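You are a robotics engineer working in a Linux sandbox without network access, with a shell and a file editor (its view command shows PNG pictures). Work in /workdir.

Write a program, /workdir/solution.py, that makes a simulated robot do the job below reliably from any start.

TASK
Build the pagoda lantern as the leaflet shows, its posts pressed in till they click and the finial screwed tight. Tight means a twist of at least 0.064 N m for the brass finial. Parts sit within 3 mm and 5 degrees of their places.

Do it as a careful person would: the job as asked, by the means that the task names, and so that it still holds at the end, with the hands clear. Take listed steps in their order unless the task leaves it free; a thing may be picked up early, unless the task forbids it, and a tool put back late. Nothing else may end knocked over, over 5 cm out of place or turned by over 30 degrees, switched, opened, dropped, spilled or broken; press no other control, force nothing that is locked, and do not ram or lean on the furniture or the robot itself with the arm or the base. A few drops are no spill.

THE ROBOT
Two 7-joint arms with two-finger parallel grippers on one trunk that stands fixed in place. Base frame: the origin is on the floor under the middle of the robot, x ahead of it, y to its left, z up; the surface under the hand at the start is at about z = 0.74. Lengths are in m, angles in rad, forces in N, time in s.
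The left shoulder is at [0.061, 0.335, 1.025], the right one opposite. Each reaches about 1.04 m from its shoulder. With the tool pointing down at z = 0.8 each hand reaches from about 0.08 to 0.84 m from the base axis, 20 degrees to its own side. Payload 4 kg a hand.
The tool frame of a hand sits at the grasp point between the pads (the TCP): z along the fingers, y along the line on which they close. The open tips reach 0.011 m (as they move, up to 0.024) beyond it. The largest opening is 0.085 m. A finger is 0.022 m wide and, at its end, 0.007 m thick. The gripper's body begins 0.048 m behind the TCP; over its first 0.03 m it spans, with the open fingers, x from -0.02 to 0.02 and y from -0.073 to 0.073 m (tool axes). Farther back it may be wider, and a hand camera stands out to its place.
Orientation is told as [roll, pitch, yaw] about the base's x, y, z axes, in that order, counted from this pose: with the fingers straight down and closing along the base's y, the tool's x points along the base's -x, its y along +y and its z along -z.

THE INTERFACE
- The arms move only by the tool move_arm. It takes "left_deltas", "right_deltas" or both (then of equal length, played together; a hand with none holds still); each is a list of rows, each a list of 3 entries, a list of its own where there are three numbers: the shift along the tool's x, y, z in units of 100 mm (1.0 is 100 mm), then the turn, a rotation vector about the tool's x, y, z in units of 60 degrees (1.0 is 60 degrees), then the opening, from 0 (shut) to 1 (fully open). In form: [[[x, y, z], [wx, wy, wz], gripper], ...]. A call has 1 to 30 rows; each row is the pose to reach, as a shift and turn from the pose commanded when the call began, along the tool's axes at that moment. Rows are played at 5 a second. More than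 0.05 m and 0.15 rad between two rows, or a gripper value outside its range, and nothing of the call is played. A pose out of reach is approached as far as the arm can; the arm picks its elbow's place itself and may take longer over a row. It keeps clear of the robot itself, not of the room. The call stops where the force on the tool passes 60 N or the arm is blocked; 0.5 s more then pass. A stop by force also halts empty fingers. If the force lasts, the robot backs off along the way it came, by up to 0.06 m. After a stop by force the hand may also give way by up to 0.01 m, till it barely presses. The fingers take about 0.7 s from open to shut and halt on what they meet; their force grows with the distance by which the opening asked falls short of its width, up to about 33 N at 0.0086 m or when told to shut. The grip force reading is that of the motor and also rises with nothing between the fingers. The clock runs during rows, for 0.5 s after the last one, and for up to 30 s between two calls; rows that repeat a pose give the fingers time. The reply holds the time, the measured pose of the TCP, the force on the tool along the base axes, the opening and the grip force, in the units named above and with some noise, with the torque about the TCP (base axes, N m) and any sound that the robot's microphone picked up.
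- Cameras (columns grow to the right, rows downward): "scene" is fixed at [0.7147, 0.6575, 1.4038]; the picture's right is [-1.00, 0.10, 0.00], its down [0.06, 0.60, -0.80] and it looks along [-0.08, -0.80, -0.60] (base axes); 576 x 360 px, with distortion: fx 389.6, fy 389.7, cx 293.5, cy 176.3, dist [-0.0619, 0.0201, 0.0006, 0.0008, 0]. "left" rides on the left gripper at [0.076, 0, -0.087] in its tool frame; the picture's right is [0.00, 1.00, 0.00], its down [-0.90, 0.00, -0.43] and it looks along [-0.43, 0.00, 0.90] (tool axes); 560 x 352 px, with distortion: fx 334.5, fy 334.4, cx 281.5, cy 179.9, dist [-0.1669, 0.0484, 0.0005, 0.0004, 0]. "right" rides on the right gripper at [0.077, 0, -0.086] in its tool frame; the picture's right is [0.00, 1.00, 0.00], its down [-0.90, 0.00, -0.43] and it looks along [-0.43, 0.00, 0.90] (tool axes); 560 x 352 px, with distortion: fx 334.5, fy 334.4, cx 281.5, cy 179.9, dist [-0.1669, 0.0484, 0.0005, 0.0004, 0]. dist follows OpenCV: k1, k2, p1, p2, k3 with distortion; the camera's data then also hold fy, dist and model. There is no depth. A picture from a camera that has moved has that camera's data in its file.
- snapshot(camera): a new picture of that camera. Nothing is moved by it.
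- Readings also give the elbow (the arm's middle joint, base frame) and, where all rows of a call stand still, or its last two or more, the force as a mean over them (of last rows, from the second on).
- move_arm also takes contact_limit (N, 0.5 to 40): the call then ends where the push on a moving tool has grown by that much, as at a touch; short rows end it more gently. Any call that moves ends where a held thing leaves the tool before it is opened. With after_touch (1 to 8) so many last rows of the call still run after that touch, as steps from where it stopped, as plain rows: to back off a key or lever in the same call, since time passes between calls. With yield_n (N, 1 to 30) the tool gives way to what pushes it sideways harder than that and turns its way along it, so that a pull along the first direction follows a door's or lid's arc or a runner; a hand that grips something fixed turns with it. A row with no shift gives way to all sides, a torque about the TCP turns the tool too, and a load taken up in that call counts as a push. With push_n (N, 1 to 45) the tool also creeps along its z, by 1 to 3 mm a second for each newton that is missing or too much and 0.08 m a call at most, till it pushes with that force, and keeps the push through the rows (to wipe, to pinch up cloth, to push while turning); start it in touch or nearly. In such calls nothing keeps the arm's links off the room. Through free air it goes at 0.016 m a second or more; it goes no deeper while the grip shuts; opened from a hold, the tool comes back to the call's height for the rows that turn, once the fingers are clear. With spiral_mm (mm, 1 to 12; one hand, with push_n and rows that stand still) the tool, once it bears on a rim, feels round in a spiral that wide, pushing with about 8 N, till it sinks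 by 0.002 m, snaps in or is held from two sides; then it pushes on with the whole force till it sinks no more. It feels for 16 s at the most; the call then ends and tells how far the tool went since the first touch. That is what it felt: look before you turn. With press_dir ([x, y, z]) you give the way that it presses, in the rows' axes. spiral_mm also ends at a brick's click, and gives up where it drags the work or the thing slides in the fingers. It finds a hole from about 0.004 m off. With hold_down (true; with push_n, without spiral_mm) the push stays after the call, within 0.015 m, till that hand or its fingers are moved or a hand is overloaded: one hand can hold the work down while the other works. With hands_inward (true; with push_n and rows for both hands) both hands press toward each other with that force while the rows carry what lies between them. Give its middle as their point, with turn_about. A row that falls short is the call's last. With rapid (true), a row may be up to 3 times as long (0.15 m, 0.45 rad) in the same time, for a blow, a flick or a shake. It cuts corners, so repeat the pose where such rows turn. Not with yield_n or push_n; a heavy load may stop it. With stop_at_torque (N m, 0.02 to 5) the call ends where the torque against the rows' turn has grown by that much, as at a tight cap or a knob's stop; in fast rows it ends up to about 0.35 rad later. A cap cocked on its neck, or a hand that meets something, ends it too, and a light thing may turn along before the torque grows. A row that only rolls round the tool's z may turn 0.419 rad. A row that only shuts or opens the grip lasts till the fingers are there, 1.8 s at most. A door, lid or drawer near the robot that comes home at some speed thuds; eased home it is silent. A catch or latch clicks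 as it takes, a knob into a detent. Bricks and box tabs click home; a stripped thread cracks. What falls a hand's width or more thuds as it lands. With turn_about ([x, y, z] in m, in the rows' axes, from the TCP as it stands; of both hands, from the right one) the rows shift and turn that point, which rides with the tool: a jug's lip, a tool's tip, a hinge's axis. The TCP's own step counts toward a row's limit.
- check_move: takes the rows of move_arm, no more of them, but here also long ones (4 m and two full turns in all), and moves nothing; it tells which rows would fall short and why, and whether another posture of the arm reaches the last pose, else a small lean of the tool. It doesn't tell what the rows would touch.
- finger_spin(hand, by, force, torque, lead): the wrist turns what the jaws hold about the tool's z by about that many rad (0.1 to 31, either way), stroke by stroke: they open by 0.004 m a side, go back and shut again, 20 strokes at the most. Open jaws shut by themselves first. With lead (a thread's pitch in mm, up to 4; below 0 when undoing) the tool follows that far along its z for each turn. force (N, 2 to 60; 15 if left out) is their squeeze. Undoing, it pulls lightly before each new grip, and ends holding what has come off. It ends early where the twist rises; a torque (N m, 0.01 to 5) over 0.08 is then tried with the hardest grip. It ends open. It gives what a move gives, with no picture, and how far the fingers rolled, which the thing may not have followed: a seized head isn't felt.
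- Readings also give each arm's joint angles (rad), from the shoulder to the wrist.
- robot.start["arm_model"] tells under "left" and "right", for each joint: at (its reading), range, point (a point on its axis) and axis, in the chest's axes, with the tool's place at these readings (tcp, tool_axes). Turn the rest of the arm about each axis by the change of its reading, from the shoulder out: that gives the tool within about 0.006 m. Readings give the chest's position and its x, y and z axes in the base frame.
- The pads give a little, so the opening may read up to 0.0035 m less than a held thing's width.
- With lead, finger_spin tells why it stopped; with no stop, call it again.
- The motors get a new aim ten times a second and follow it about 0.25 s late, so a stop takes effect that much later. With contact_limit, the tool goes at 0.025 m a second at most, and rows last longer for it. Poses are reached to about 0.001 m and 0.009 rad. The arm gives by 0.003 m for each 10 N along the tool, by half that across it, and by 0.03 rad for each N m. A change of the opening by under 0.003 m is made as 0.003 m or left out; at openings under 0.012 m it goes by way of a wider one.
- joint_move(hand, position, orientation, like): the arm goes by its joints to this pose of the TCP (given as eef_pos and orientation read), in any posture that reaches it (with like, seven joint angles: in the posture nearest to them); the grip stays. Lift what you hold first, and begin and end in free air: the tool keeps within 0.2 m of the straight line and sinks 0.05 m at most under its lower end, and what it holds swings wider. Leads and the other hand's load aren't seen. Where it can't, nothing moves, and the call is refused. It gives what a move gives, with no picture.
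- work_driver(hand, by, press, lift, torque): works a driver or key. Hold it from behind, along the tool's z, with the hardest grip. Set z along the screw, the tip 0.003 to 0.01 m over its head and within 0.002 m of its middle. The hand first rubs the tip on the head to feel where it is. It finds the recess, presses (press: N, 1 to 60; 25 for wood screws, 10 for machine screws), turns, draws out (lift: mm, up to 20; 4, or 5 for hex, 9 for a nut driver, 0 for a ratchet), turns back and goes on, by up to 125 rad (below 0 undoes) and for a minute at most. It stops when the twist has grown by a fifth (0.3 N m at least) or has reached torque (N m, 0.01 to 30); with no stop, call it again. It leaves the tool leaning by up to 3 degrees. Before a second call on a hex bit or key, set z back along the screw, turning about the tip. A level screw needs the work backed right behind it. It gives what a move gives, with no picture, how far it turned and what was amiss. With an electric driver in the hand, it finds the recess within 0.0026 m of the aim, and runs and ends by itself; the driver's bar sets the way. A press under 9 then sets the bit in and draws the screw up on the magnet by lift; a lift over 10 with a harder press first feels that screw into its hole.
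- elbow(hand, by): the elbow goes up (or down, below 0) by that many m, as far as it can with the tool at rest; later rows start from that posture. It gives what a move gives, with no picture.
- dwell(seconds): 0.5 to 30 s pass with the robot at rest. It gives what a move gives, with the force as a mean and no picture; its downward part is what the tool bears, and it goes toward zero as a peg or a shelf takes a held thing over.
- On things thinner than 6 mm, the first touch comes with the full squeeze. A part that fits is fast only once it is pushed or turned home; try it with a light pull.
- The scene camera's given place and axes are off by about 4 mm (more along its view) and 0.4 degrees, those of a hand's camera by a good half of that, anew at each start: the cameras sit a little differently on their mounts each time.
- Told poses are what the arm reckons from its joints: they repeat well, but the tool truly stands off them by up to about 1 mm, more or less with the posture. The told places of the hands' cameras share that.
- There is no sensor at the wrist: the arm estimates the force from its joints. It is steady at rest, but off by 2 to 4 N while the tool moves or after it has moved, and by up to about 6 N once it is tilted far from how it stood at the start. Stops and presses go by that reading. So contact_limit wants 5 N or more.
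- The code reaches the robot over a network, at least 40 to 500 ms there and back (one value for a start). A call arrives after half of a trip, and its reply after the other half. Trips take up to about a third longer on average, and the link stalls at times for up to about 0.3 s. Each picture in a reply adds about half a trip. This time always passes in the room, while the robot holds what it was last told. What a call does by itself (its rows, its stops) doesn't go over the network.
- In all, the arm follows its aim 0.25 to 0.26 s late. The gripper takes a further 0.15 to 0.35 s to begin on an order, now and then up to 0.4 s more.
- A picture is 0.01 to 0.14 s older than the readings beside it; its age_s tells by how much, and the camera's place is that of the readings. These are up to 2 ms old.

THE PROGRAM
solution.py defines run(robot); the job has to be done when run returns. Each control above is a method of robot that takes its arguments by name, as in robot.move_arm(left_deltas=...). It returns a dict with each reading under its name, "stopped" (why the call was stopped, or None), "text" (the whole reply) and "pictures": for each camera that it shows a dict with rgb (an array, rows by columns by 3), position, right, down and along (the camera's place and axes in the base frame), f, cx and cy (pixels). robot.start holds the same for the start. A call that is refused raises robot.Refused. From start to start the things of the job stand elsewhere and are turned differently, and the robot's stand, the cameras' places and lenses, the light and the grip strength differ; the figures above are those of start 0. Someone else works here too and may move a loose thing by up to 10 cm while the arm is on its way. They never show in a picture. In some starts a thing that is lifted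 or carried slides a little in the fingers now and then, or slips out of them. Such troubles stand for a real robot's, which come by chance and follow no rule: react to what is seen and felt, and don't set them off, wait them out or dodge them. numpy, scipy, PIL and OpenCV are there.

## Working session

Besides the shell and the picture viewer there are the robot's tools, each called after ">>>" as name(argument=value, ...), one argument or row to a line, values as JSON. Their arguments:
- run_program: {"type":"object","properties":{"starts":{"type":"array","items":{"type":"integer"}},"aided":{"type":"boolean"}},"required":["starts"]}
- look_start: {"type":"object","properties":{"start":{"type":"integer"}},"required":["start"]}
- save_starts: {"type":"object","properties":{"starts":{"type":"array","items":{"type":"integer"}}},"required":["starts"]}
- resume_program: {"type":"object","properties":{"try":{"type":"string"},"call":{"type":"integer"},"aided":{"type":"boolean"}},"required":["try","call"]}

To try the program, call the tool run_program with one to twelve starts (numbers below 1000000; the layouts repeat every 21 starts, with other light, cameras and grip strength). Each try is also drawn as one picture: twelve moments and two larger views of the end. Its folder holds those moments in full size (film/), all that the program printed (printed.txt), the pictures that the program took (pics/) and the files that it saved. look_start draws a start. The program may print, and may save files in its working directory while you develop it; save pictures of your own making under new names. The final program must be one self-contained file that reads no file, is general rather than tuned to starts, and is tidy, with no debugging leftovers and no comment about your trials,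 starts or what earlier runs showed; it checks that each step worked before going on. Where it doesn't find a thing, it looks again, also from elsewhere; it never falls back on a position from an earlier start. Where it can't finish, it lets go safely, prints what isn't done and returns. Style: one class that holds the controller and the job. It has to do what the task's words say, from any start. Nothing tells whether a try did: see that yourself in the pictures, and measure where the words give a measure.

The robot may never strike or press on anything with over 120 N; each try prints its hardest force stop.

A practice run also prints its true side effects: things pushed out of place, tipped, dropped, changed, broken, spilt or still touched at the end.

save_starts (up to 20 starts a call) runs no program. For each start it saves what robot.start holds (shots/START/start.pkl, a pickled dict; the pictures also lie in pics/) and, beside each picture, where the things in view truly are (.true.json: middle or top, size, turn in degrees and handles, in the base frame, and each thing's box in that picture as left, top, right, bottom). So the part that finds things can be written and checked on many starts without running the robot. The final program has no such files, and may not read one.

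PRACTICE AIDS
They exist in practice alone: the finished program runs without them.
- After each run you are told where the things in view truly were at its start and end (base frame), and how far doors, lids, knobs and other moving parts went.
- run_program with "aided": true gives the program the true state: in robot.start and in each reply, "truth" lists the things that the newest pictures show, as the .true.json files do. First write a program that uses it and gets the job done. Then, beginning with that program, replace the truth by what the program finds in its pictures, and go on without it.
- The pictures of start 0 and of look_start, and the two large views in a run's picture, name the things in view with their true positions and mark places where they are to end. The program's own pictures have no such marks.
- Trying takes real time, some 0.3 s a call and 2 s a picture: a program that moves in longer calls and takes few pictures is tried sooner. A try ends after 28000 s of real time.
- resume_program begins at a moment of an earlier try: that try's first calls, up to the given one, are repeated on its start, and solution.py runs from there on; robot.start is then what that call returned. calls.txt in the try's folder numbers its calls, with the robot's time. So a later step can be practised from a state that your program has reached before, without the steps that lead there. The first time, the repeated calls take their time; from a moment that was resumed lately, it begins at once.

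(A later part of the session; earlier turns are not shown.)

>>> run_program(
  starts=[79,80,81,82,84,85,86,87,91,92,96,98],
  aided=true,
)

```text
start 79: the program ran to its end; ended at 1051 s after 435 calls; force stops 0; side effects: none; picture: runs/031_start79/film.png
truly, at the start (base frame, m): lantern plinth middle [0.64, -0.07, 0.756], turned -92.0 degrees; fretwork pane middle [0.58, 0.214, 0.793], turned -3.0 degrees; fretwork pane middle [0.578, 0.165, 0.793], turned -3.0 degrees; fretwork pane middle [0.575, 0.115, 0.793], turned -3.0 degrees; fretwork pane middle [0.573, 0.065, 0.793], turned -3.0 degrees; pink votive middle [0.772, -0.013, 0.77], turned 60.0 degrees; pagoda roof middle [0.783, -0.279, 0.784], turned -64.0 degrees; grooved post middle [0.557, -0.319, 0.808], turned -84.0 degrees; grooved post middle [0.563, -0.378, 0.808], turned -84.0 degrees; grooved post middle [0.623, -0.373, 0.808], turned -84.0 degrees; grooved post middle [0.617, -0.313, 0.808], turned -84.0 degrees; brass finial middle [0.762, -0.096, 0.754], turned -106.0 degrees; pane block middle [0.577, 0.14, 0.753], turned -93.0 degrees; post block middle [0.59, -0.346, 0.751], turned -84.0 degrees; drip pan middle [0.61, -0.488, 0.765], turned -90.0 degrees; drip pan middle [0.61, -0.575, 0.765], turned -90.0 degrees
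truly, at the end (base frame, m): lantern plinth middle [0.64, -0.071, 0.756], turned -92.0 degrees; fretwork pane middle [0.59, -0.07, 0.811], turned -91.0 degrees; fretwork pane middle [0.639, -0.121, 0.811], turned -2.0 degrees; fretwork pane middle [0.642, -0.021, 0.811], turned -1.0 degrees; fretwork pane middle [0.691, -0.072, 0.811], turned 88.0 degrees; pink votive middle [0.641, -0.071, 0.794], turned 8.0 degrees; pagoda roof middle [0.64, -0.071, 0.904], turned -91.0 degrees; grooved post middle [0.589, -0.12, 0.811], turned -91.0 degrees; grooved post middle [0.689, -0.122, 0.811], turned -92.0 degrees; grooved post middle [0.592, -0.02, 0.811], turned -91.0 degrees; grooved post middle [0.692, -0.022, 0.811], turned -92.0 degrees; brass finial middle [0.64, -0.071, 0.959], turned -125.0 degrees; drip pan middle [0.61, -0.488, 0.765], turned -90.0 degrees; post block middle [0.59, -0.346, 0.751], turned -84.0 degrees; drip pan middle [0.61, -0.575, 0.765], turned -90.0 degrees; drip pan middle [0.688, -0.531, 0.765], turned -90.0 degrees
Setback: the votive slipped out of the fingers
Done: the lantern is built.

start 80: the program ran to its end; ended at 1057 s after 416 calls; force stops 0; side effects: none; picture: runs/031_start80/film.png
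truly, at the start (base frame, m): lantern plinth middle [0.644, -0.011, 0.756], turned -90.0 degrees; fretwork pane middle [0.588, 0.27, 0.793], turned -3.0 degrees; fretwork pane middle [0.585, 0.22, 0.793], turned -3.0 degrees; fretwork pane middle [0.582, 0.17, 0.793], turned -3.0 degrees; fretwork pane middle [0.579, 0.12, 0.793], turned -3.0 degrees; pink votive middle [0.695, 0.154, 0.77], turned -117.0 degrees; pagoda roof middle [0.772, -0.205, 0.784], turned -85.0 degrees; grooved post middle [0.582, -0.147, 0.808], turned -104.0 degrees; grooved post middle [0.567, -0.206, 0.808], turned -104.0 degrees; grooved post middle [0.626, -0.22, 0.808], turned -104.0 degrees; grooved post middle [0.64, -0.162, 0.808], turned -104.0 degrees; brass finial middle [0.791, -0.057, 0.754], turned -110.0 degrees; pane block middle [0.584, 0.195, 0.753], turned -93.0 degrees; post block middle [0.604, -0.184, 0.751], turned -104.0 degrees; drip pan middle [0.61, -0.438, 0.765], turned -90.0 degrees; drip pan middle [0.61, -0.525, 0.765], turned -90.0 degrees
truly, at the end (base frame, m): lantern plinth middle [0.645, -0.01, 0.756], turned -90.0 degrees; fretwork pane middle [0.645, 0.04, 0.811], turned 0.0 degrees; fretwork pane middle [0.596, -0.011, 0.811], turned -90.0 degrees; fretwork pane middle [0.646, -0.061, 0.811], turned 0.0 degrees; fretwork pane middle [0.696, -0.01, 0.811], turned 90.0 degrees; pink votive middle [0.645, -0.01, 0.794], turned -118.0 degrees; pagoda roof middle [0.645, -0.01, 0.904], turned -89.0 degrees; grooved post middle [0.595, 0.039, 0.811], turned -90.0 degrees; grooved post middle [0.695, 0.04, 0.811], turned -89.0 degrees; grooved post middle [0.596, -0.061, 0.811], turned -91.0 degrees; grooved post middle [0.696, -0.06, 0.811],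 turned -90.0 degrees; drip pan middle [0.61, -0.438, 0.765], turned -90.0 degrees; drip pan middle [0.61, -0.525, 0.765], turned -90.0 degrees; drip pan middle [0.688, -0.481, 0.765], turned -90.0 degrees; drip pan middle [0.61, -0.612, 0.765], turned -90.0 degrees; drip pan middle [0.688, -0.569, 0.765], turned -90.0 degrees
Done: the lantern is built.

start 81: the program ran to its end; ended at 962 s after 383 calls; force stops 0; side effects: none; picture: runs/031_start81/film.png
truly, at the start (base frame, m): lantern plinth middle [0.603, -0.083, 0.756], turned -84.0 degrees; fretwork pane middle [0.637, 0.211, 0.793], turned 11.0 degrees; fretwork pane middle [0.647, 0.162, 0.793], turned 11.0 degrees; fretwork pane middle [0.656, 0.112, 0.793], turned 11.0 degrees; fretwork pane middle [0.666, 0.063, 0.793], turned 11.0 degrees; pink votive middle [0.832, 0.057, 0.77], turned 80.0 degrees; pagoda roof middle [0.788, -0.302, 0.784], turned -96.0 degrees; grooved post middle [0.579, -0.271, 0.808], turned -102.0 degrees; grooved post middle [0.566, -0.33, 0.808], turned -102.0 degrees; grooved post middle [0.625, -0.342, 0.808], turned -102.0 degrees; grooved post middle [0.637, -0.284, 0.808], turned -102.0 degrees; brass finial middle [0.773, -0.137, 0.754], turned 119.0 degrees; post block middle [0.602, -0.307, 0.751], turned -102.0 degrees; drip pan middle [0.61, -0.488, 0.765], turned -90.0 degrees; pane block middle [0.652, 0.137, 0.753], turned -79.0 degrees; drip pan middle [0.61, -0.575, 0.765], turned -90.0 degrees
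truly, at the end (base frame, m): lantern plinth middle [0.603, -0.083, 0.756], turned -84.0 degrees; fretwork pane middle [0.553, -0.088, 0.811], turned -85.0 degrees; fretwork pane middle [0.598, -0.033, 0.811], turned 5.0 degrees; fretwork pane middle [0.608, -0.132, 0.811], turned 5.0 degrees; fretwork pane middle [0.653, -0.078, 0.811], turned 95.0 degrees; pink votive middle [0.603, -0.083, 0.794], turned 144.0 degrees; pagoda roof middle [0.603, -0.083, 0.904], turned -84.0 degrees; grooved post middle [0.657, -0.128, 0.811], turned -83.0 degrees; grooved post middle [0.558, -0.137, 0.811], turned -83.0 degrees; grooved post middle [0.548, -0.038, 0.811], turned -84.0 degrees; grooved post middle [0.648, -0.028, 0.811], turned -85.0 degrees; brass finial middle [0.603, -0.083, 0.959], turned -67.0 degrees; drip pan middle [0.61, -0.488, 0.765], turned -90.0 degrees; drip pan middle [0.61, -0.575, 0.765], turned -90.0 degrees; post block middle [0.601, -0.306, 0.751], turned -102.0 degrees; drip pan middle [0.688, -0.531, 0.765], turned -90.0 degrees
Done: the lantern is built.

start 82: the program ran to its end; ended at 894 s after 412 calls; force stops 0; side effects: none; picture: runs/031_start82/film.png
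truly, at the start (base frame, m): lantern plinth middle [0.729, 0.126, 0.756], turned -100.0 degrees; fretwork pane middle [0.689, 0.408, 0.793], turned -2.0 degrees; fretwork pane middle [0.687, 0.358, 0.793], turned -2.0 degrees; fretwork pane middle [0.686, 0.308, 0.793], turned -2.0 degrees; fretwork pane middle [0.684, 0.258, 0.793], turned -2.0 degrees; pink votive middle [0.874, 0.074, 0.77], turned 51.0 degrees; pagoda roof middle [0.825, -0.086, 0.784], turned -94.0 degrees; grooved post middle [0.628, -0.05, 0.808], turned -97.0 degrees; grooved post middle [0.621, -0.109, 0.808], turned -97.0 degrees; grooved post middle [0.681, -0.116, 0.808], turned -97.0 degrees; grooved post middle [0.688, -0.057, 0.808], turned -97.0 degrees; brass finial middle [0.582, -0.265, 0.754], turned -109.0 degrees; pane block middle [0.686, 0.333, 0.753], turned -92.0 degrees; post block middle [0.655, -0.083, 0.751], turned -97.0 degrees; drip pan middle [0.66, -0.288, 0.765], turned -90.0 degrees
truly, at the end (base frame, m): lantern plinth middle [0.686, 0.125, 0.756], turned -74.0 degrees; fretwork pane middle [0.734, 0.138, 0.811], turned -74.0 degrees; fretwork pane middle [0.672, 0.173, 0.811], turned 17.0 degrees; pink votive middle [0.687, 0.124, 0.794], turned 64.0 degrees; pagoda roof middle [0.686, 0.125, 0.904], turned -74.0 degrees; grooved post middle [0.624, 0.16, 0.811], turned -76.0 degrees; grooved post middle [0.721, 0.187, 0.811], turned -75.0 degrees; brass finial middle [0.686, 0.125, 0.959], turned 175.0 degrees; drip pan middle [0.66, -0.462, 0.765], turned -90.0 degrees; drip pan middle [0.66, -0.375, 0.765], turned -90.0 degrees; drip pan middle [0.66, -0.288, 0.765], turned -90.0 degrees; pane block middle [0.686, 0.333, 0.753], turned -92.0 degrees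; drip pan middle [0.738, -0.419, 0.765], turned -90.0 degrees; drip pan middle [0.738, -0.331, 0.765], turned -90.0 degrees; peg board middle [0.75, -0.375, 0.753], turned -90.0 degrees; plain brass cup middle [0.835, -0.435, 0.771], turned -90.0 degrees
Done: the lantern is built.

start 84: the program ran to its end; ended at 986 s after 421 calls; force stops 0; side effects: none; picture: runs/031_start84/film.png
truly, at the start (base frame, m): lantern plinth middle [0.663, -0.011, 0.756], turned -179.0 degrees; fretwork pane middle [0.623, 0.248, 0.793], turned 0.0 degrees; fretwork pane middle [0.623, 0.198, 0.793], turned 0.0 degrees; fretwork pane middle [0.624, 0.148, 0.793], turned 0.0 degrees; fretwork pane middle [0.624, 0.098, 0.793], turned 0.0 degrees; pink votive middle [0.832, 0.041, 0.77], turned 165.0 degrees; pagoda roof middle [0.82, -0.215, 0.784], turned -90.0 degrees; grooved post middle [0.627, -0.272, 0.808], turned -82.0 degrees; grooved post middle [0.636, -0.331, 0.808], turned -82.0 degrees; grooved post middle [0.695, -0.323, 0.808], turned -82.0 degrees; grooved post middle [0.686, -0.263, 0.808], turned -82.0 degrees; brass finial middle [0.641, -0.173, 0.754], turned 152.0 degrees; pane block middle [0.623, 0.173, 0.753], turned -90.0 degrees; drip pan middle [0.66, -0.612, 0.765], turned -90.0 degrees; drip pan middle [0.66, -0.525, 0.765], turned -90.0 degrees
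truly, at the end (base frame, m): lantern plinth middle [0.663, -0.014, 0.756], turned 179.0 degrees; pagoda roof middle [0.663, -0.015, 0.904], turned -90.0 degrees; brass finial middle [0.663, -0.015, 0.959], turned 125.0 degrees; drip pan middle [0.66, -0.438, 0.765], turned -90.0 degrees; drip pan middle [0.66, -0.525, 0.765], turned -90.0 degrees; drip pan middle [0.66, -0.612, 0.765], turned -90.0 degrees; post block middle [0.66, -0.298, 0.751], turned -82.0 degrees; drip pan middle [0.738, -0.481, 0.765], turned -90.0 degrees; drip pan middle [0.738, -0.569, 0.765], turned -90.0 degrees; peg board middle [0.75, -0.525, 0.753], turned -90.0 degrees; pane block middle [0.623, 0.174, 0.753], turned -90.0 degrees; plain brass cup middle [0.835, -0.465, 0.771], turned -90.0 degrees; plain brass cup middle [0.835, -0.405, 0.771], turned -90.0 degrees; plain brass cup middle [0.835, -0.525, 0.771], turned -90.0 degrees; plain brass cup middle [0.835, -0.585, 0.771], turned -90.0 degrees
Setback: the votive is no longer where it was
Done: the lantern is built.

start 85: the program ran to its end; ended at 899 s after 375 calls; force stops 0; side effects: none; picture: runs/031_start85/film.png
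truly, at the start (base frame, m): lantern plinth middle [0.616, 0.011, 0.756], turned -88.0 degrees; fretwork pane middle [0.569, 0.318, 0.793], turned 2.0 degrees; fretwork pane middle [0.571, 0.268, 0.793], turned 2.0 degrees; fretwork pane middle [0.573, 0.218, 0.793], turned 2.0 degrees; fretwork pane middle [0.575, 0.168, 0.793], turned 2.0 degrees; pink votive middle [0.756, 0.002, 0.77], turned 48.0 degrees; pagoda roof middle [0.788, -0.195, 0.784], turned -101.0 degrees; grooved post middle [0.562, -0.141, 0.808], turned -65.0 degrees; grooved post middle [0.587, -0.195, 0.808], turned -65.0 degrees; grooved post middle [0.642, -0.169, 0.808], turned -65.0 degrees; grooved post middle [0.616, -0.115, 0.808], turned -65.0 degrees; brass finial middle [0.68, 0.157, 0.754], turned 174.0 degrees; pane block middle [0.572, 0.243, 0.753], turned -88.0 degrees; post block middle [0.602, -0.155, 0.751], turned -65.0 degrees; drip pan middle [0.61, -0.388, 0.765], turned -90.0 degrees; drip pan middle [0.61, -0.475, 0.765], turned -90.0 degrees
truly, at the end (base frame, m): lantern plinth middle [0.616, 0.012, 0.756], turned -88.0 degrees; pagoda roof middle [0.616, 0.012, 0.904], turned -88.0 degrees; brass finial middle [0.616, 0.012, 0.959], turned 46.0 degrees; drip pan middle [0.61, -0.475, 0.765], turned -90.0 degrees; drip pan middle [0.61, -0.388, 0.765], turned -90.0 degrees; drip pan middle [0.61, -0.562, 0.765], turned -90.0 degrees; drip pan middle [0.688, -0.431, 0.765], turned -90.0 degrees; drip pan middle [0.688, -0.519, 0.765], turned -90.0 degrees; peg board middle [0.7, -0.475, 0.753], turned -90.0 degrees; pane block middle [0.572, 0.243, 0.753], turned -88.0 degrees; plain brass cup middle [0.785, -0.475, 0.771], turned -90.0 degrees; plain brass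 cup middle [0.785, -0.415, 0.771], turned -90.0 degrees; plain brass cup middle [0.785, -0.535, 0.771], turned -90.0 degrees; plain brass cup middle [0.785, -0.355, 0.771], turned -90.0 degrees; blue-banded cup middle [0.785, -0.595, 0.771], turned -90.0 degrees; post block middle [0.601, -0.155, 0.751], turned -65.0 degrees
Done: the lantern is built.

start 86: the program ran to its end; ended at 1055 s after 466 calls; force stops 0; side effects: none; picture: runs/031_start86/film.png
truly, at the start (base frame, m): lantern plinth middle [0.655, -0.021, 0.756], turned -84.0 degrees; fretwork pane middle [0.625, 0.258, 0.793], turned 6.0 degrees; fretwork pane middle [0.63, 0.208, 0.793], turned 6.0 degrees; fretwork pane middle [0.636, 0.159, 0.793], turned 6.0 degrees; fretwork pane middle [0.641, 0.109, 0.793], turned 6.0 degrees; pink votive middle [0.743, 0.214, 0.77], turned 68.0 degrees; pagoda roof middle [0.817, -0.225, 0.784], turned -78.0 degrees; grooved post middle [0.618, -0.154, 0.808], turned -105.0 degrees; grooved post middle [0.602, -0.212, 0.808], turned -105.0 degrees; grooved post middle [0.66, -0.228, 0.808], turned -105.0 degrees; grooved post middle [0.676, -0.17, 0.808], turned -105.0 degrees; brass finial middle [0.817, 0.001, 0.754], turned -147.0 degrees; pane block middle [0.633, 0.184, 0.753], turned -84.0 degrees; post block middle [0.639, -0.191, 0.751], turned -105.0 degrees; drip pan middle [0.66, -0.438, 0.765], turned -90.0 degrees; drip pan middle [0.66, -0.525, 0.765], turned -90.0 degrees
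truly, at the end (base frame, m): lantern plinth middle [0.655, -0.021, 0.756], turned -86.0 degrees; fretwork pane middle [0.606, -0.025, 0.811], turned -86.0 degrees; fretwork pane middle [0.651, 0.028, 0.811], turned 4.0 degrees; fretwork pane middle [0.659, -0.071, 0.811], turned 5.0 degrees; fretwork pane middle [0.706, -0.017, 0.811], turned -86.0 degrees; pink votive middle [0.656, -0.021, 0.794], turned 66.0 degrees; pagoda roof middle [0.655, -0.021, 0.904], turned -85.0 degrees; grooved post middle [0.709, -0.067, 0.811], turned -85.0 degrees; grooved post middle [0.609, -0.075, 0.811], turned -86.0 degrees; grooved post middle [0.602, 0.025, 0.811], turned -86.0 degrees; grooved post middle [0.701, 0.032, 0.811], turned -86.0 degrees; brass finial middle [0.655, -0.021, 0.959], turned 136.0 degrees; drip pan middle [0.66, -0.438, 0.765], turned -90.0 degrees; drip pan middle [0.66, -0.525, 0.765], turned -90.0 degrees; drip pan middle [0.66, -0.612, 0.765], turned -90.0 degrees; peg board middle [0.75, -0.525, 0.753], turned -90.0 degrees
Setback: the pane doesn't go into its place
Done: the lantern is built.

start 87: the program ran to its end; ended at 877 s after 352 calls; force stops 0; side effects: none; picture: runs/031_start87/film.png
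truly, at the start (base frame, m): lantern plinth middle [0.613, 0.019, 0.756], turned -92.0 degrees; fretwork pane middle [0.619, 0.293, 0.793], turned -1.0 degrees; fretwork pane middle [0.619, 0.243, 0.793], turned -1.0 degrees; fretwork pane middle [0.618, 0.193, 0.793], turned -1.0 degrees; fretwork pane middle [0.618, 0.143, 0.793], turned -1.0 degrees; pink votive middle [0.751, 0.138, 0.77], turned 112.0 degrees; pagoda roof middle [0.785, -0.18, 0.784], turned -96.0 degrees; grooved post middle [0.554, -0.208, 0.808], turned -72.0 degrees; grooved post middle [0.573, -0.265, 0.808], turned -72.0 degrees; grooved post middle [0.63, -0.247, 0.808], turned -72.0 degrees; grooved post middle [0.611, -0.19, 0.808], turned -72.0 degrees; brass finial middle [0.739, -0.04, 0.754], turned 71.0 degrees; post block middle [0.592, -0.228, 0.751], turned -72.0 degrees; drip pan middle [0.61, -0.388, 0.765], turned -90.0 degrees; pane block middle [0.618, 0.218, 0.753], turned -91.0 degrees; drip pan middle [0.61, -0.475, 0.765], turned -90.0 degrees
truly, at the end (base frame, m): lantern plinth middle [0.613, 0.019, 0.756], turned -92.0 degrees; fretwork pane middle [0.663, 0.017, 0.811], turned -92.0 degrees; fretwork pane middle [0.563, 0.021, 0.811], turned -92.0 degrees; fretwork pane middle [0.614, 0.069, 0.811], turned -3.0 degrees; pink votive middle [0.614, 0.019, 0.794], turned 129.0 degrees; pagoda roof middle [0.613, 0.019, 0.904], turned -91.0 degrees; grooved post middle [0.665, 0.067, 0.811], turned -2.0 degrees; grooved post middle [0.561, -0.029, 0.811], turned -92.0 degrees; grooved post middle [0.565, 0.071, 0.811], turned -92.0 degrees; brass finial middle [0.613, 0.019, 0.959], turned -126.0 degrees; drip pan middle [0.61, -0.475, 0.765], turned -90.0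 degrees; drip pan middle [0.61, -0.388, 0.765], turned -90.0 degrees; drip pan middle [0.61, -0.562, 0.765], turned -90.0 degrees; drip pan middle [0.688, -0.431, 0.765], turned -90.0 degrees; drip pan middle [0.688, -0.519, 0.765], turned -90.0 degrees; peg board middle [0.7, -0.475, 0.753], turned -90.0 degrees
Done: the lantern is built.

start 91: the program ran to its end; ended at 756 s after 325 calls; force stops 0; side effects: none; picture: runs/031_start91/film.png
truly, at the start (base frame, m): lantern plinth middle [0.676, 0.069, 0.756], turned -84.0 degrees; fretwork pane middle [0.614, 0.348, 0.793], turned -8.0 degrees; fretwork pane middle [0.607, 0.298, 0.793], turned -8.0 degrees; fretwork pane middle [0.599, 0.249, 0.793], turned -8.0 degrees; fretwork pane middle [0.592, 0.199, 0.793], turned -8.0 degrees; pink votive middle [0.718, 0.296, 0.77], turned 146.0 degrees; pagoda roof middle [0.743, -0.141, 0.784], turned -78.0 degrees; grooved post middle [0.538, -0.167, 0.808], turned -88.0 degrees; grooved post middle [0.541, -0.227, 0.808], turned -88.0 degrees; grooved post middle [0.601, -0.224, 0.808], turned -88.0 degrees; grooved post middle [0.598, -0.165, 0.808], turned -88.0 degrees; brass finial middle [0.79, 0.242, 0.754], turned -110.0 degrees; pane block middle [0.603, 0.273, 0.753], turned -98.0 degrees; post block middle [0.569, -0.196, 0.751], turned -88.0 degrees; drip pan middle [0.61, -0.338, 0.765], turned -90.0 degrees; drip pan middle [0.61, -0.425, 0.765], turned -90.0 degrees
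truly, at the end (base frame, m): lantern plinth middle [0.677, 0.068, 0.756], turned -85.0 degrees; fretwork pane middle [0.727, 0.073, 0.811], turned -84.0 degrees; fretwork pane middle [0.606, 0.298, 0.793], turned -8.0 degrees; fretwork pane middle [0.675, 0.033, 0.811], turned 1.0 degrees; fretwork pane middle [0.592, 0.199, 0.793], turned -8.0 degrees; pink votive middle [0.678, 0.11, 0.79], turned 178.0 degrees; pagoda roof middle [0.743, -0.141, 0.784], turned -78.0 degrees; grooved post middle [0.732, 0.023, 0.811], turned 4.0 degrees; grooved post middle [0.722, 0.123, 0.811], turned 4.0 degrees; grooved post middle [0.632, 0.014, 0.811], turned -84.0 degrees; grooved post middle [0.623, 0.113, 0.811], turned -84.0 degrees; brass finial middle [0.543, -0.007, 0.754], turned 157.0 degrees; drip pan middle [0.61, -0.425, 0.765], turned -90.0 degrees; drip pan middle [0.61, -0.512, 0.765], turned -90.0 degrees; drip pan middle [0.61, -0.338, 0.765], turned -90.0 degrees; drip pan middle [0.688, -0.469, 0.765], turned -90.0 degrees
Setback: the pane slipped out of the fingers
Setback: the pane is not to be seen
Setback: the pane is not to be seen
Setback: the pane is not to be seen
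Setback: the pane is not to be seen
Setback: the pane is not to be seen
Setback: the pane is not to be seen
Not done: roof, finial, pane, pane, pane

start 92: the program ran to its end; ended at 1216 s after 480 calls; force stops 0; side effects: none; picture: runs/031_start92/film.png
truly, at the start (base frame, m): lantern plinth middle [0.71, -0.023, 0.756], turned 85.0 degrees; fretwork pane middle [0.597, 0.264, 0.793], turned 3.0 degrees; fretwork pane middle [0.6, 0.214, 0.793], turned 3.0 degrees; fretwork pane middle [0.603, 0.164, 0.793], turned 3.0 degrees; fretwork pane middle [0.605, 0.114, 0.793], turned 3.0 degrees; pink votive middle [0.805, 0.119, 0.77], turned -171.0 degrees; pagoda roof middle [0.768, -0.224, 0.784], turned -92.0 degrees; grooved post middle [0.572, -0.252, 0.808], turned -97.0 degrees; grooved post middle [0.565, -0.311, 0.808], turned -97.0 degrees; grooved post middle [0.624, -0.318, 0.808], turned -97.0 degrees; grooved post middle [0.631, -0.259, 0.808], turned -97.0 degrees; brass finial middle [0.592, -0.179, 0.754], turned -99.0 degrees; pane block middle [0.601, 0.189, 0.753], turned -87.0 degrees; post block middle [0.598, -0.285, 0.751], turned -97.0 degrees; drip pan middle [0.61, -0.438, 0.765], turned -90.0 degrees; drip pan middle [0.61, -0.525, 0.765], turned -90.0 degrees
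truly, at the end (base frame, m): lantern plinth middle [0.711, -0.024, 0.756], turned 70.0 degrees; pagoda roof middle [0.712, -0.025, 0.904], turned -110.0 degrees; brass finial middle [0.712, -0.025, 0.959], turned 96.0 degrees; drip pan middle [0.61, -0.438, 0.765], turned -90.0 degrees; drip pan middle [0.61, -0.525, 0.765], turned -90.0 degrees; drip pan middle [0.688, -0.481, 0.765], turned -90.0 degrees; drip pan middle [0.61, -0.612, 0.765], turned -90.0 degrees; post block middle [0.597, -0.285, 0.751], turned -97.0 degrees; drip pan middle [0.688, -0.569, 0.765], turned -90.0 degrees; peg board middle [0.7, -0.525, 0.753], turned -90.0 degrees; plain brass cup middle [0.785, -0.465, 0.771], turned -90.0 degrees; plain brass cup middle [0.785, -0.405, 0.771], turned -90.0 degrees; plain brass cup middle [0.785, -0.525, 0.771], turned -90.0 degrees; pane block middle [0.601, 0.189, 0.753], turned -87.0 degrees; plain brass cup middle [0.785, -0.585, 0.771], turned -90.0 degrees; blue-banded cup middle [0.785, -0.645, 0.771], turned -90.0 degrees
Setback: the votive slipped out of the fingers
Setback: the votive is no longer where it was
Done: the lantern is built.

start 96: the program ran to its end; ended at 991 s after 379 calls; force stops 0; side effects: none; picture: runs/031_start96/film.png
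truly, at the start (base frame, m): lantern plinth middle [0.651, 0.014, 0.756], turned -175.0 degrees; fretwork pane middle [0.646, 0.305, 0.793], turned -7.0 degrees; fretwork pane middle [0.639, 0.256, 0.793], turned -7.0 degrees; fretwork pane middle [0.633, 0.206, 0.793], turned -7.0 degrees; fretwork pane middle [0.627, 0.156, 0.793], turned -7.0 degrees; pink votive middle [0.785, 0.02, 0.77], turned -6.0 degrees; pagoda roof middle [0.836, -0.179, 0.784], turned -88.0 degrees; grooved post middle [0.611, -0.136, 0.808], turned -69.0 degrees; grooved post middle [0.633, -0.192, 0.808], turned -69.0 degrees; grooved post middle [0.689, -0.17, 0.808], turned -69.0 degrees; grooved post middle [0.667, -0.114, 0.808], turned -69.0 degrees; brass finial middle [0.693, -0.285, 0.754], turned -83.0 degrees; pane block middle [0.636, 0.231, 0.753], turned -97.0 degrees; post block middle [0.65, -0.153, 0.751], turned -69.0 degrees
truly, at the end (base frame, m): lantern plinth middle [0.651, 0.014, 0.756], turned -175.0 degrees; fretwork pane middle [0.655, -0.036, 0.811], turned 5.0 degrees; pagoda roof middle [0.651, 0.014, 0.904], turned -86.0 degrees; grooved post middle [0.705, -0.032, 0.811], turned -84.0 degrees; grooved post middle [0.605, -0.04, 0.811], turned -85.0 degrees; brass finial middle [0.651, 0.014, 0.959], turned 148.0 degrees; drip pan middle [0.66, -0.475, 0.765], turned -90.0 degrees; drip pan middle [0.66, -0.388, 0.765], turned -90.0 degrees; drip pan middle [0.66, -0.562, 0.765], turned -90.0 degrees; drip pan middle [0.738, -0.431, 0.765], turned -90.0 degrees; peg board middle [0.75, -0.475, 0.753], turned -90.0 degrees; pane block middle [0.636, 0.231, 0.753], turned -97.0 degrees; plain brass cup middle [0.835, -0.415, 0.771], turned -90.0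 degrees; plain brass cup middle [0.835, -0.355, 0.771], turned -90.0 degrees; post block middle [0.649, -0.153, 0.751], turned -68.0 degrees
Done: the lantern is built.

start 98: the program ran to its end; ended at 896 s after 410 calls; force stops 0; side effects: none; picture: runs/031_start98/film.png
truly, at the start (base frame, m): lantern plinth middle [0.722, 0.076, 0.756], turned 174.0 degrees; fretwork pane middle [0.624, 0.348, 0.793], turned -6.0 degrees; fretwork pane middle [0.619, 0.299, 0.793], turned -6.0 degrees; fretwork pane middle [0.615, 0.249, 0.793], turned -6.0 degrees; fretwork pane middle [0.61, 0.199, 0.793], turned -6.0 degrees; pink votive middle [0.848, 0.182, 0.77], turned 171.0 degrees; pagoda roof middle [0.747, -0.119, 0.784], turned -91.0 degrees; grooved post middle [0.552, -0.136, 0.808], turned -97.0 degrees; grooved post middle [0.545, -0.196, 0.808], turned -97.0 degrees; grooved post middle [0.604, -0.203, 0.808], turned -97.0 degrees; grooved post middle [0.611, -0.143, 0.808], turned -97.0 degrees; brass finial middle [0.551, 0.093, 0.754], turned 121.0 degrees; post block middle [0.578, -0.169, 0.751], turned -97.0 degrees; drip pan middle [0.61, -0.338, 0.765], turned -90.0 degrees; drip pan middle [0.61, -0.425, 0.765], turned -90.0 degrees; pane block middle [0.617, 0.274, 0.753], turned -96.0 degrees
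truly, at the end (base frame, m): lantern plinth middle [0.71, 0.081, 0.756], turned -155.0 degrees; fretwork pane middle [0.756, 0.102, 0.811], turned -65.0 degrees; fretwork pane middle [0.689, 0.126, 0.811], turned 26.0 degrees; fretwork pane middle [0.666, 0.059, 0.811], turned -65.0 degrees; fretwork pane middle [0.732, 0.036, 0.811], turned 26.0 degrees; pagoda roof middle [0.711, 0.081, 0.904], turned -64.0 degrees; grooved post middle [0.687, 0.014, 0.811], turned -65.0 degrees; grooved post middle [0.644, 0.104, 0.811], turned -65.0 degrees; grooved post middle [0.777, 0.057, 0.811], turned -155.0 degrees; brass finial middle [0.711, 0.081, 0.959], turned 90.0 degrees; drip pan middle [0.61, -0.425, 0.765], turned -90.0 degrees; drip pan middle [0.61, -0.512, 0.765], turned -90.0 degrees; drip pan middle [0.61, -0.338, 0.765], turned -90.0 degrees; drip pan middle [0.688, -0.469, 0.765], turned -90.0 degrees; drip pan middle [0.688, -0.381, 0.765], turned -90.0 degrees; pane block middle [0.616, 0.274, 0.753], turned -95.0 degrees
Done: the lantern is built.
```

```bash
cd /workdir; ls; ls runs | tail -30; wc -l src/*.py; cat runs/031_start91/log.txt | head -150
```

```text
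__pycache__
dev
pics
runs
sheet.py
shots
solution.py
src
start0
view
027_start71
027_start72
027_start73
027_start74
027_start75
027_start76
027_start77
027_start78
028_start69
028_start70
028_start74
028_start76
029_start69
029_start70
029_start74
030_start69
030_start70
030_start74
031_start79
031_start80
031_start81
031_start82
031_start84
031_start85
031_start86
031_start87
031_start91
031_start92
031_start96
031_start98
  130 src/a2_shapes.py
  213 src/a_head.py
  138 src/b_arm.py
  253 src/c_plan.py
  118 src/d1_fit.py
  157 src/d2_find.py
   77 src/d3_fallen.py
  339 src/e_job.py
 1425 total
  66.6   fit v12 plinth q 0.95 d [-2.7  1.9  0. ] err [1.3 0.9 0.5] tilt 0
  90.9   fit v16 plinth q 0.94 d [-1.4 -0.9  0. ] err [-0.1 -0.1  0.5] tilt 0
  90.9 calibrate left [-0.4  2.6 -3.7] [ 1.2 -3.1 -2. ] right [ 1.3 -1.5  4. ] [-1.3  7.3 -2.2]
  90.9   fit v8 plinth q 0.87 d [0.8 0.5 0. ] err [0.6 0.4 0.5] tilt 0
  90.9   fit v8 roof q 0.80 d [-0.8 -0.2  0. ] err [0.2 0.8 0.5] tilt 0
  90.9   fit v8 post block q 0.65 d [-1.4  0.6  0. ] err [1.6 0.6 0. ] tilt 0
  90.9   fit v8 post block q 0.33 d [1.4 0.7 0. ] err [  4.4 -59.3   0. ] tilt 0
  90.9   fit v8 pane block q 0.84 d [ 2.7 17.9  0. ] err [-0.3  0.9  0. ] tilt 0
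  90.9   fit v8 votive q 0.76 d [ 1.6  0.5 -0. ] err [-0.4  0.5 -0. ] tilt 0
  90.9   fit v8 finial q 0.48 d [-1.7 -4.2 -0. ] err [-3.1 -8.3 -0.7] tilt 85
  90.9   fit v8 finial q 0.46 d [-10.1   2.1  -0. ] err [-3.1 -8.3 -0.7] tilt 85
  90.9   fit v8 finial q 0.44 d [ 8.6 -4.7 -0. ] err [-2.  -7.8 -0.7] tilt 85
  90.9   fit v8 finial q 0.92 d [ 2.1  4.9 -0. ] err [ 0.5  0.7 -0.7] tilt 85
  90.9 map_table cpu 61
  90.9 bring_plinth_into_reach [0.677 0.069 0.74 ] -1.47 cpu 64
 127.2   fit v17 finial q 0.94 d [-0.8 -1.4  0. ] err [-0.5 -0.7 -0.7] tilt 85
 133.3   fit v18 finial q 0.80 d [-1.1 -0.3  0. ] err [-0.9 -1.2 -1.3] tilt 85
 133.3 take finial left True cost 16.1 [0.789, 0.239, 0.769, 1.233, 0.53, -0.0] op 0.0266 cpu 69
 148.5 descend short -0.4 off [-0.3  0.1]
 148.5 lower finial short -0.4 [0.55, -0.007, 0.768, -1.939, 0.525, 0.0]
 151.9 put_aside finial -> True [0.558 0.01  0.751] up 0.10
 158.6   fit v19 post block q 0.90 d [-1.9 -0.3  0. ] err [-0.3  0.3  0. ] tilt 0
 158.6   fit v19 post q 0.94 d [ 0.  0. -0.] err [-0.5  0.1  0.5] tilt 0
 165.4   fit v20 post q 0.85 d [-0.   0.1 -0. ] err [-0.9  0.1 -0.4] tilt 0
 165.4 take post left True cost 0.4 [0.537, -0.163, 0.862, -1.528, 0.3, -0.0] op 0.0158 cpu 71
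 170.2   fit v21 plinth q 0.79 d [-1.4 -0.4  0. ] err [-0.7  0.   0.5] tilt 0
 175.7 descend short -0.4 off [ 0.  -0.3]
 175.7 lower post short -0.4 [0.727, 0.023, 0.865, 0.074, 0.292, 0.006]
 199.6 push 15 F [0.3, 0.1, 14.2]
 201.8 call move_arm ['heard: snap']
 201.8 push 25 F [-5.3, -2.7, 24.4]
 203.6 press post height 2.0 True
 218.8   fit v22 post block q 0.91 d [-0.1  0.1  0. ] err [-0.4  0.5  0. ] tilt 0
 218.8   fit v22 post q 0.94 d [ 0. -0. -0.] err [-1.   0.2  0.5] tilt 0
 225.6   fit v23 post q 0.89 d [-0.1 -0.1 -0. ] err [-0.3  0.1 -0.2] tilt 0
 225.6 take post left True cost 0.4 [0.54, -0.223, 0.862, -1.527, 0.3, -0.0] op 0.0158 cpu 73
 232.1   fit v24 plinth q 0.85 d [ 0.4 -0.2  0. ] err [-1.4 -0.2  0.5] tilt 0
 238.0 descend short 0.5 off [ 0.1 -0.3]
 238.0 lower post short 0.5 [0.717, 0.122, 0.865, 0.067, 0.298, 0.003]
 250.6 call move_arm ['heard: snap']
 250.6 push 15 F [-1.4, 2.7, 14.8]
 252.2 press post height -0.3 True
 264.3   fit v25 post block q 0.93 d [ 1.8  0.2 -0. ] err [ 1.4 -0.3 -0. ] tilt 0
 264.3   fit v25 post q 0.99 d [-0.1  0.   0. ] err [ 1.  -0.   0.5] tilt 0
 270.9   fit v26 post q 0.87 d [-0.  0.  0.] err [ 1.2 -0.1  0.6] tilt 0
 270.9 take post right True cost 0.2 [0.596, -0.164, 0.862, 0.048, 0.2, -0.0] op 0.0158 cpu 74
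 275.6   fit v27 plinth q 0.96 d [1.4 1.2 0. ] err [0.1 0.9 0.5] tilt 0
 283.6 descend short 1.7 off [-0.2  0.3]
 283.6 lower post short 1.7 [0.62, 0.114, 0.866, 0.119, 0.205, 0.0]
 296.5 push 15 F [-0.8, 0.6, 14.0]
 298.4 call move_arm ['heard: snap']
 298.4 push 25 F [-6.3, -4.8, 24.7]
 300.2 press post height 1.6 True
 306.7   fit v28 post block q 0.99 d [-0.1  0.3  0. ] err [ 1.3  1.  -0. ] tilt 0
 306.7   fit v28 post q 0.99 d [-0.1 -0.  -0. ] err [1.5 0.4 0.5] tilt 0
 313.3   fit v29 post q 0.91 d [ 0.1  0.5 -0. ] err [ 1.5  0.4 -0.2] tilt 0
 313.3 take post right True cost 0.1 [0.599, -0.224, 0.862, 0.049, 0.2, -0.0] op 0.0158 cpu 75
 317.8   fit v30 plinth q 0.91 d [0.6 0.2 0. ] err [0.6 1.2 0.5] tilt 0
 326.0 descend short 0.9 off [0.4 0.3]
 326.0 lower post short 0.9 [0.632, 0.015, 0.865, 0.11, 0.19, -0.004]
 347.5 push 15 F [1.8, 0.1, 15.2]
 349.5 call move_arm ['heard: snap']
 349.5 push 25 F [-4.8, 3.7, 24.8]
 351.4 press post height -0.4 True
 357.5   fit v31 votive q 0.86 d [-0.9 -0.5 -0. ] err [-1.4 -0.  -0. ] tilt 0
 364.0   fit v32 votive q 0.95 d [-0.2  0.3  0. ] err [-1.   0.1  0.7] tilt 0
 364.0 take votive left True cost 0.1 [0.715, 0.296, 0.802, 0.029, 0.1, -0.0] op 0.0400 cpu 76
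 368.5   fit v33 votive q 0.94 d [0.3 0.1 0.1] err [-0.8 -0.1  0.4] tilt 0
 368.5   fit v33 votive q 0.95 d [0.3 0.1 0. ] err [-0.9 -0.1  0.2] tilt 0
 368.5   fit v33 plinth q 0.77 d [-1.7 -1.2 -0. ] err [-1.  -0.   0.5] tilt 0
 373.7 descend short 0.7 off [0.1 0.1]
 373.7 lower votive short 0.7 [0.675, 0.068, 0.826, 0.095, 0.099, 0.002]
 377.1   fit v34 plinth q 0.86 d [ 0.  -0.1  0. ] err [-1.  -0.2  0.5] tilt 0
 377.1   fit v34 votive q 0.94 d [-0.2 -0.  -0. ] err [-1.2 -0.2 -0. ] tilt 0
 385.2   fit v35 pane block q 0.88 d [-0.5 -0.6  0. ] err [-0.8  0.3  0. ] tilt 0
 385.2   fit v35 pane q 0.83 d [ 0.3 -0.   0. ] err [-0.9 -0.4  0. ] tilt 0
 391.9   fit v36 pane q 0.63 d [ 0.  -0.6  0. ] err [-1.3 -1.1 -0. ] tilt 0
 391.9 take pane left True cost 3.1 [0.608, 0.348, 0.835, -0.14, 0.4, -0.0] op 0.0032 cpu 80
 396.9   fit v37 plinth q 0.92 d [0.5 0.7 0. ] err [-0.5  0.6  0.5] tilt 0
 402.1 descend short 103.3 off [-0.3  0.7]
 403.9 push 6 F [0.4, -0.1, 6.0]
 411.6 call move_arm ['the left tool went since the first touch: [-0.0045, 0.004, -0.0265]', 'stopped in row 3 (left hand): it sank and bears again, or is held from two sides; the commanded pose is now th']
 411.6 push 6 F [-0.6, -0.2, 1.3]
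 413.1 descend short 73.6 off [-1.4 -2.4]
 414.5 descend short 71.7 off [-1.4 -2.5]
 414.5 lower pane short 71.7 [0.723, 0.084, 0.926, -1.489, 0.473, 0.035]
 416.9   fit v38 plinth q 0.90 d [-0.3 -0.5  0. ] err [-0.8  0.   0.5] tilt 0
 423.5 descend short 102.0 off [-0.5 -0. ]
 425.4 push 6 F [2.2, 0.3, 4.7]
 434.4 call move_arm ['the left tool went since the first touch: [-0.0023, 0.0003, -0.0586]']
 434.4 push 6 F [2.8, 0.9, 5.0]
 437.9 descend short 0.8 off [ 0.1 -1. ]
 437.9 lower pane short 0.8 [0.725, 0.079, 0.853, -1.484, 0.42, 0.022]
 441.3   fit v39 plinth q 0.80 d [0.5 0.2 0. ] err [-0.3  0.2  0.5] tilt 0
 441.3   fit v39 pane q 0.97 d [ 0.5 -1.3 -0. ] err [-0.1 -1.4 -0. ] tilt 0
 446.6   fit v40 pane block q 0.84 d [-0.2  0.4  0. ] err [-1.   0.8  0. ] tilt 0
 446.6   fit v40 pane q 0.85 d [ 0.2 -0.1  0. ] err [-0.4 -0.1  0. ] tilt 0
 453.7   fit v41 pane q 0.76 d [ 0.6 -0.9 -0. ] err [-0.4 -0.8  0.2] tilt 0
 453.7 take pane left True cost -0.9 [0.597, 0.249, 0.819, -0.143, 0.1, -0.0] op 0.0032 cpu 83
 458.5   fit v42 plinth q 0.81 d [-0.2 -0.   0. ] err [-0.5  0.2  0.5] tilt 0
 468.6 descend short 75.7 off [-0.1  3. ]
 470.3 descend short 71.9 off [1.3 3.9]
 472.0 descend short 62.4 off [1.9 7.2]
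 472.0 lower pane short 62.4 [0.681, 0.026, 0.898, 0.079, 0.103, 0.008]
 474.8   fit v43 plinth q 0.82 d [ 0.1 -0.2  0. ] err [-0.4  1.   0.5] tilt 0
 484.5 call move_arm ['stopped in row 18 (left hand): the held thing left the tool; the commanded pose is now the measured one']
Setback: the pane slipped out of the fingers
 521.3   fit v51 plinth q 0.70 d [ 0.6 -0.5  0. ] err [0.2 0.5 0.5] tilt 0
 521.3   fit v51 roof q 0.85 d [-0.4 -0.5  0. ] err [-0.3  0.3  0.5] tilt 0
 521.3   fit v51 post block q 0.79 d [-0.8 -0.6  0. ] err [ 0.5  0.4 -0. ] tilt 0
 521.3   fit v51 pane block q 0.79 d [ 0.4 -0.1  0. ] err [-0.5  0.7  0. ] tilt 0
 521.3   fit v51 finial q 0.84 d [-7.2  1.5 -0. ] err [ 0.2  0.5 -0.7] tilt 90
 521.3 find pane False
Setback: the pane is not to be seen
 539.1 unwind right q [-0.3, 0.199, 0.026, 1.384, -0.075, 1.37, 0.333]
 573.0   fit v59 plinth q 0.69 d [0.2 0.4 0. ] err [0.4 0.9 0.5] tilt 0
 573.0   fit v59 roof q 0.79 d [0.2 0.4 0. ] err [-0.   0.7  0.5] tilt 0
 573.0   fit v59 post block q 0.79 d [0.4 0.5 0. ] err [ 0.9  0.9 -0. ] tilt 0
 573.0   fit v59 pane block q 0.76 d [0.1 0.1 0. ] err [-0.5  0.8  0. ] tilt 0
 573.0   fit v59 finial q 0.86 d [-0.5  0.3 -0. ] err [ 0.   0.6 -0.7] tilt 90
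 573.0 find pane False
Setback: the pane is not to be seen
 611.1   fit v67 plinth q 0.65 d [-0.1 -0.1  0. ] err [0.3 0.8 0.5] tilt 0
 611.1   fit v67 roof q 0.81 d [ 0.2 -0.2  0. ] err [0.2 0.5 0.5] tilt 0
 611.1   fit v67 post block q 0.85 d [ 0.  -0.2  0. ] err [ 0.9  0.7 -0. ] tilt 0
 611.1   fit v67 pane block q 0.73 d [ 0.2 -0.1  0. ] err [-0.3  0.7  0. ] tilt 0
 611.1   fit v67 finial q 0.87 d [ 0.4 -0.   0. ] err [ 0.2  0.7 -0.7] tilt 90
 611.1 find pane False
Setback: the pane is not to be seen
 650.3   fit v75 plinth q 0.69 d [-0.1 -0.1  0. ] err [0.2 0.7 0.5] tilt 0
 650.3   fit v75 roof q 0.86 d [-0.4 -0.1  0. ] err [-0.2  0.4  0.5] tilt 0
 650.3   fit v75 post block q 0.85 d [-0.6 -0.1 -0. ] err [ 0.3  0.6 -0. ] tilt 0
 650.3   fit v75 pane block q 0.78 d [-0.1  0.1  0. ] err [-0.4  0.8  0. ] tilt 0
 650.3   fit v75 finial q 0.86 d [-0.1 -0.3 -0. ] err [ 0.1  0.5 -0.7] tilt 90
 650.3 find pane False
Setback: the pane is not to be seen
 667.1 unwind left q [-0.291, 0.197, 0.031, 1.388, -0.072, 1.365, 0.328]
 700.4   fit v83 plinth q 0.69 d [-0.1  0.1  0. ] err [0.1 0.7 0.5] tilt 0
 700.4   fit v83 roof q 0.85 d [-0.  0.  0.] err [-0.2  0.4  0.5] tilt 0
 700.4   fit v83 post block q 0.86 d [ 0.3 -0.   0. ] err [ 0.6  0.6 -0. ] tilt 0
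 700.4   fit v83 pane block q 0.76 d [0.2 0.1 0. ] err [-0.2  0.9  0. ] tilt 0
 700.4   fit v83 finial q 0.85 d [-0.3  0.1 -0. ] err [-0.1  0.5 -0.7] tilt 90
 700.4 find pane False
Setback: the pane is not to be seen
 728.3 unwind right q [-0.3, 0.199, 0.024, 1.384, -0.073, 1.37, 0.328]
 748.2   fit v91 plinth q 0.71 d [ 0.  -0.1  0. ] err [0.2 0.6 0.5] tilt 0
 748.2   fit v91 roof q 0.82 d [-0.  -0.1  0. ] err [-0.2  0.4  0.5] tilt 0
 748.2   fit v91 post block q 0.84 d [0.  0.1 0. ] err [ 0.6  0.7 -0. ] tilt 0
 748.2   fit v91 pane block q 0.75 d [-0.4 -0.2  0. ] err [-0.6  0.7  0. ] tilt 0
 748.2   fit v91 finial q 0.90 d [ 0.2  0.1 -0. ] err [ 0.2  0.6 -0.7] tilt 90
```

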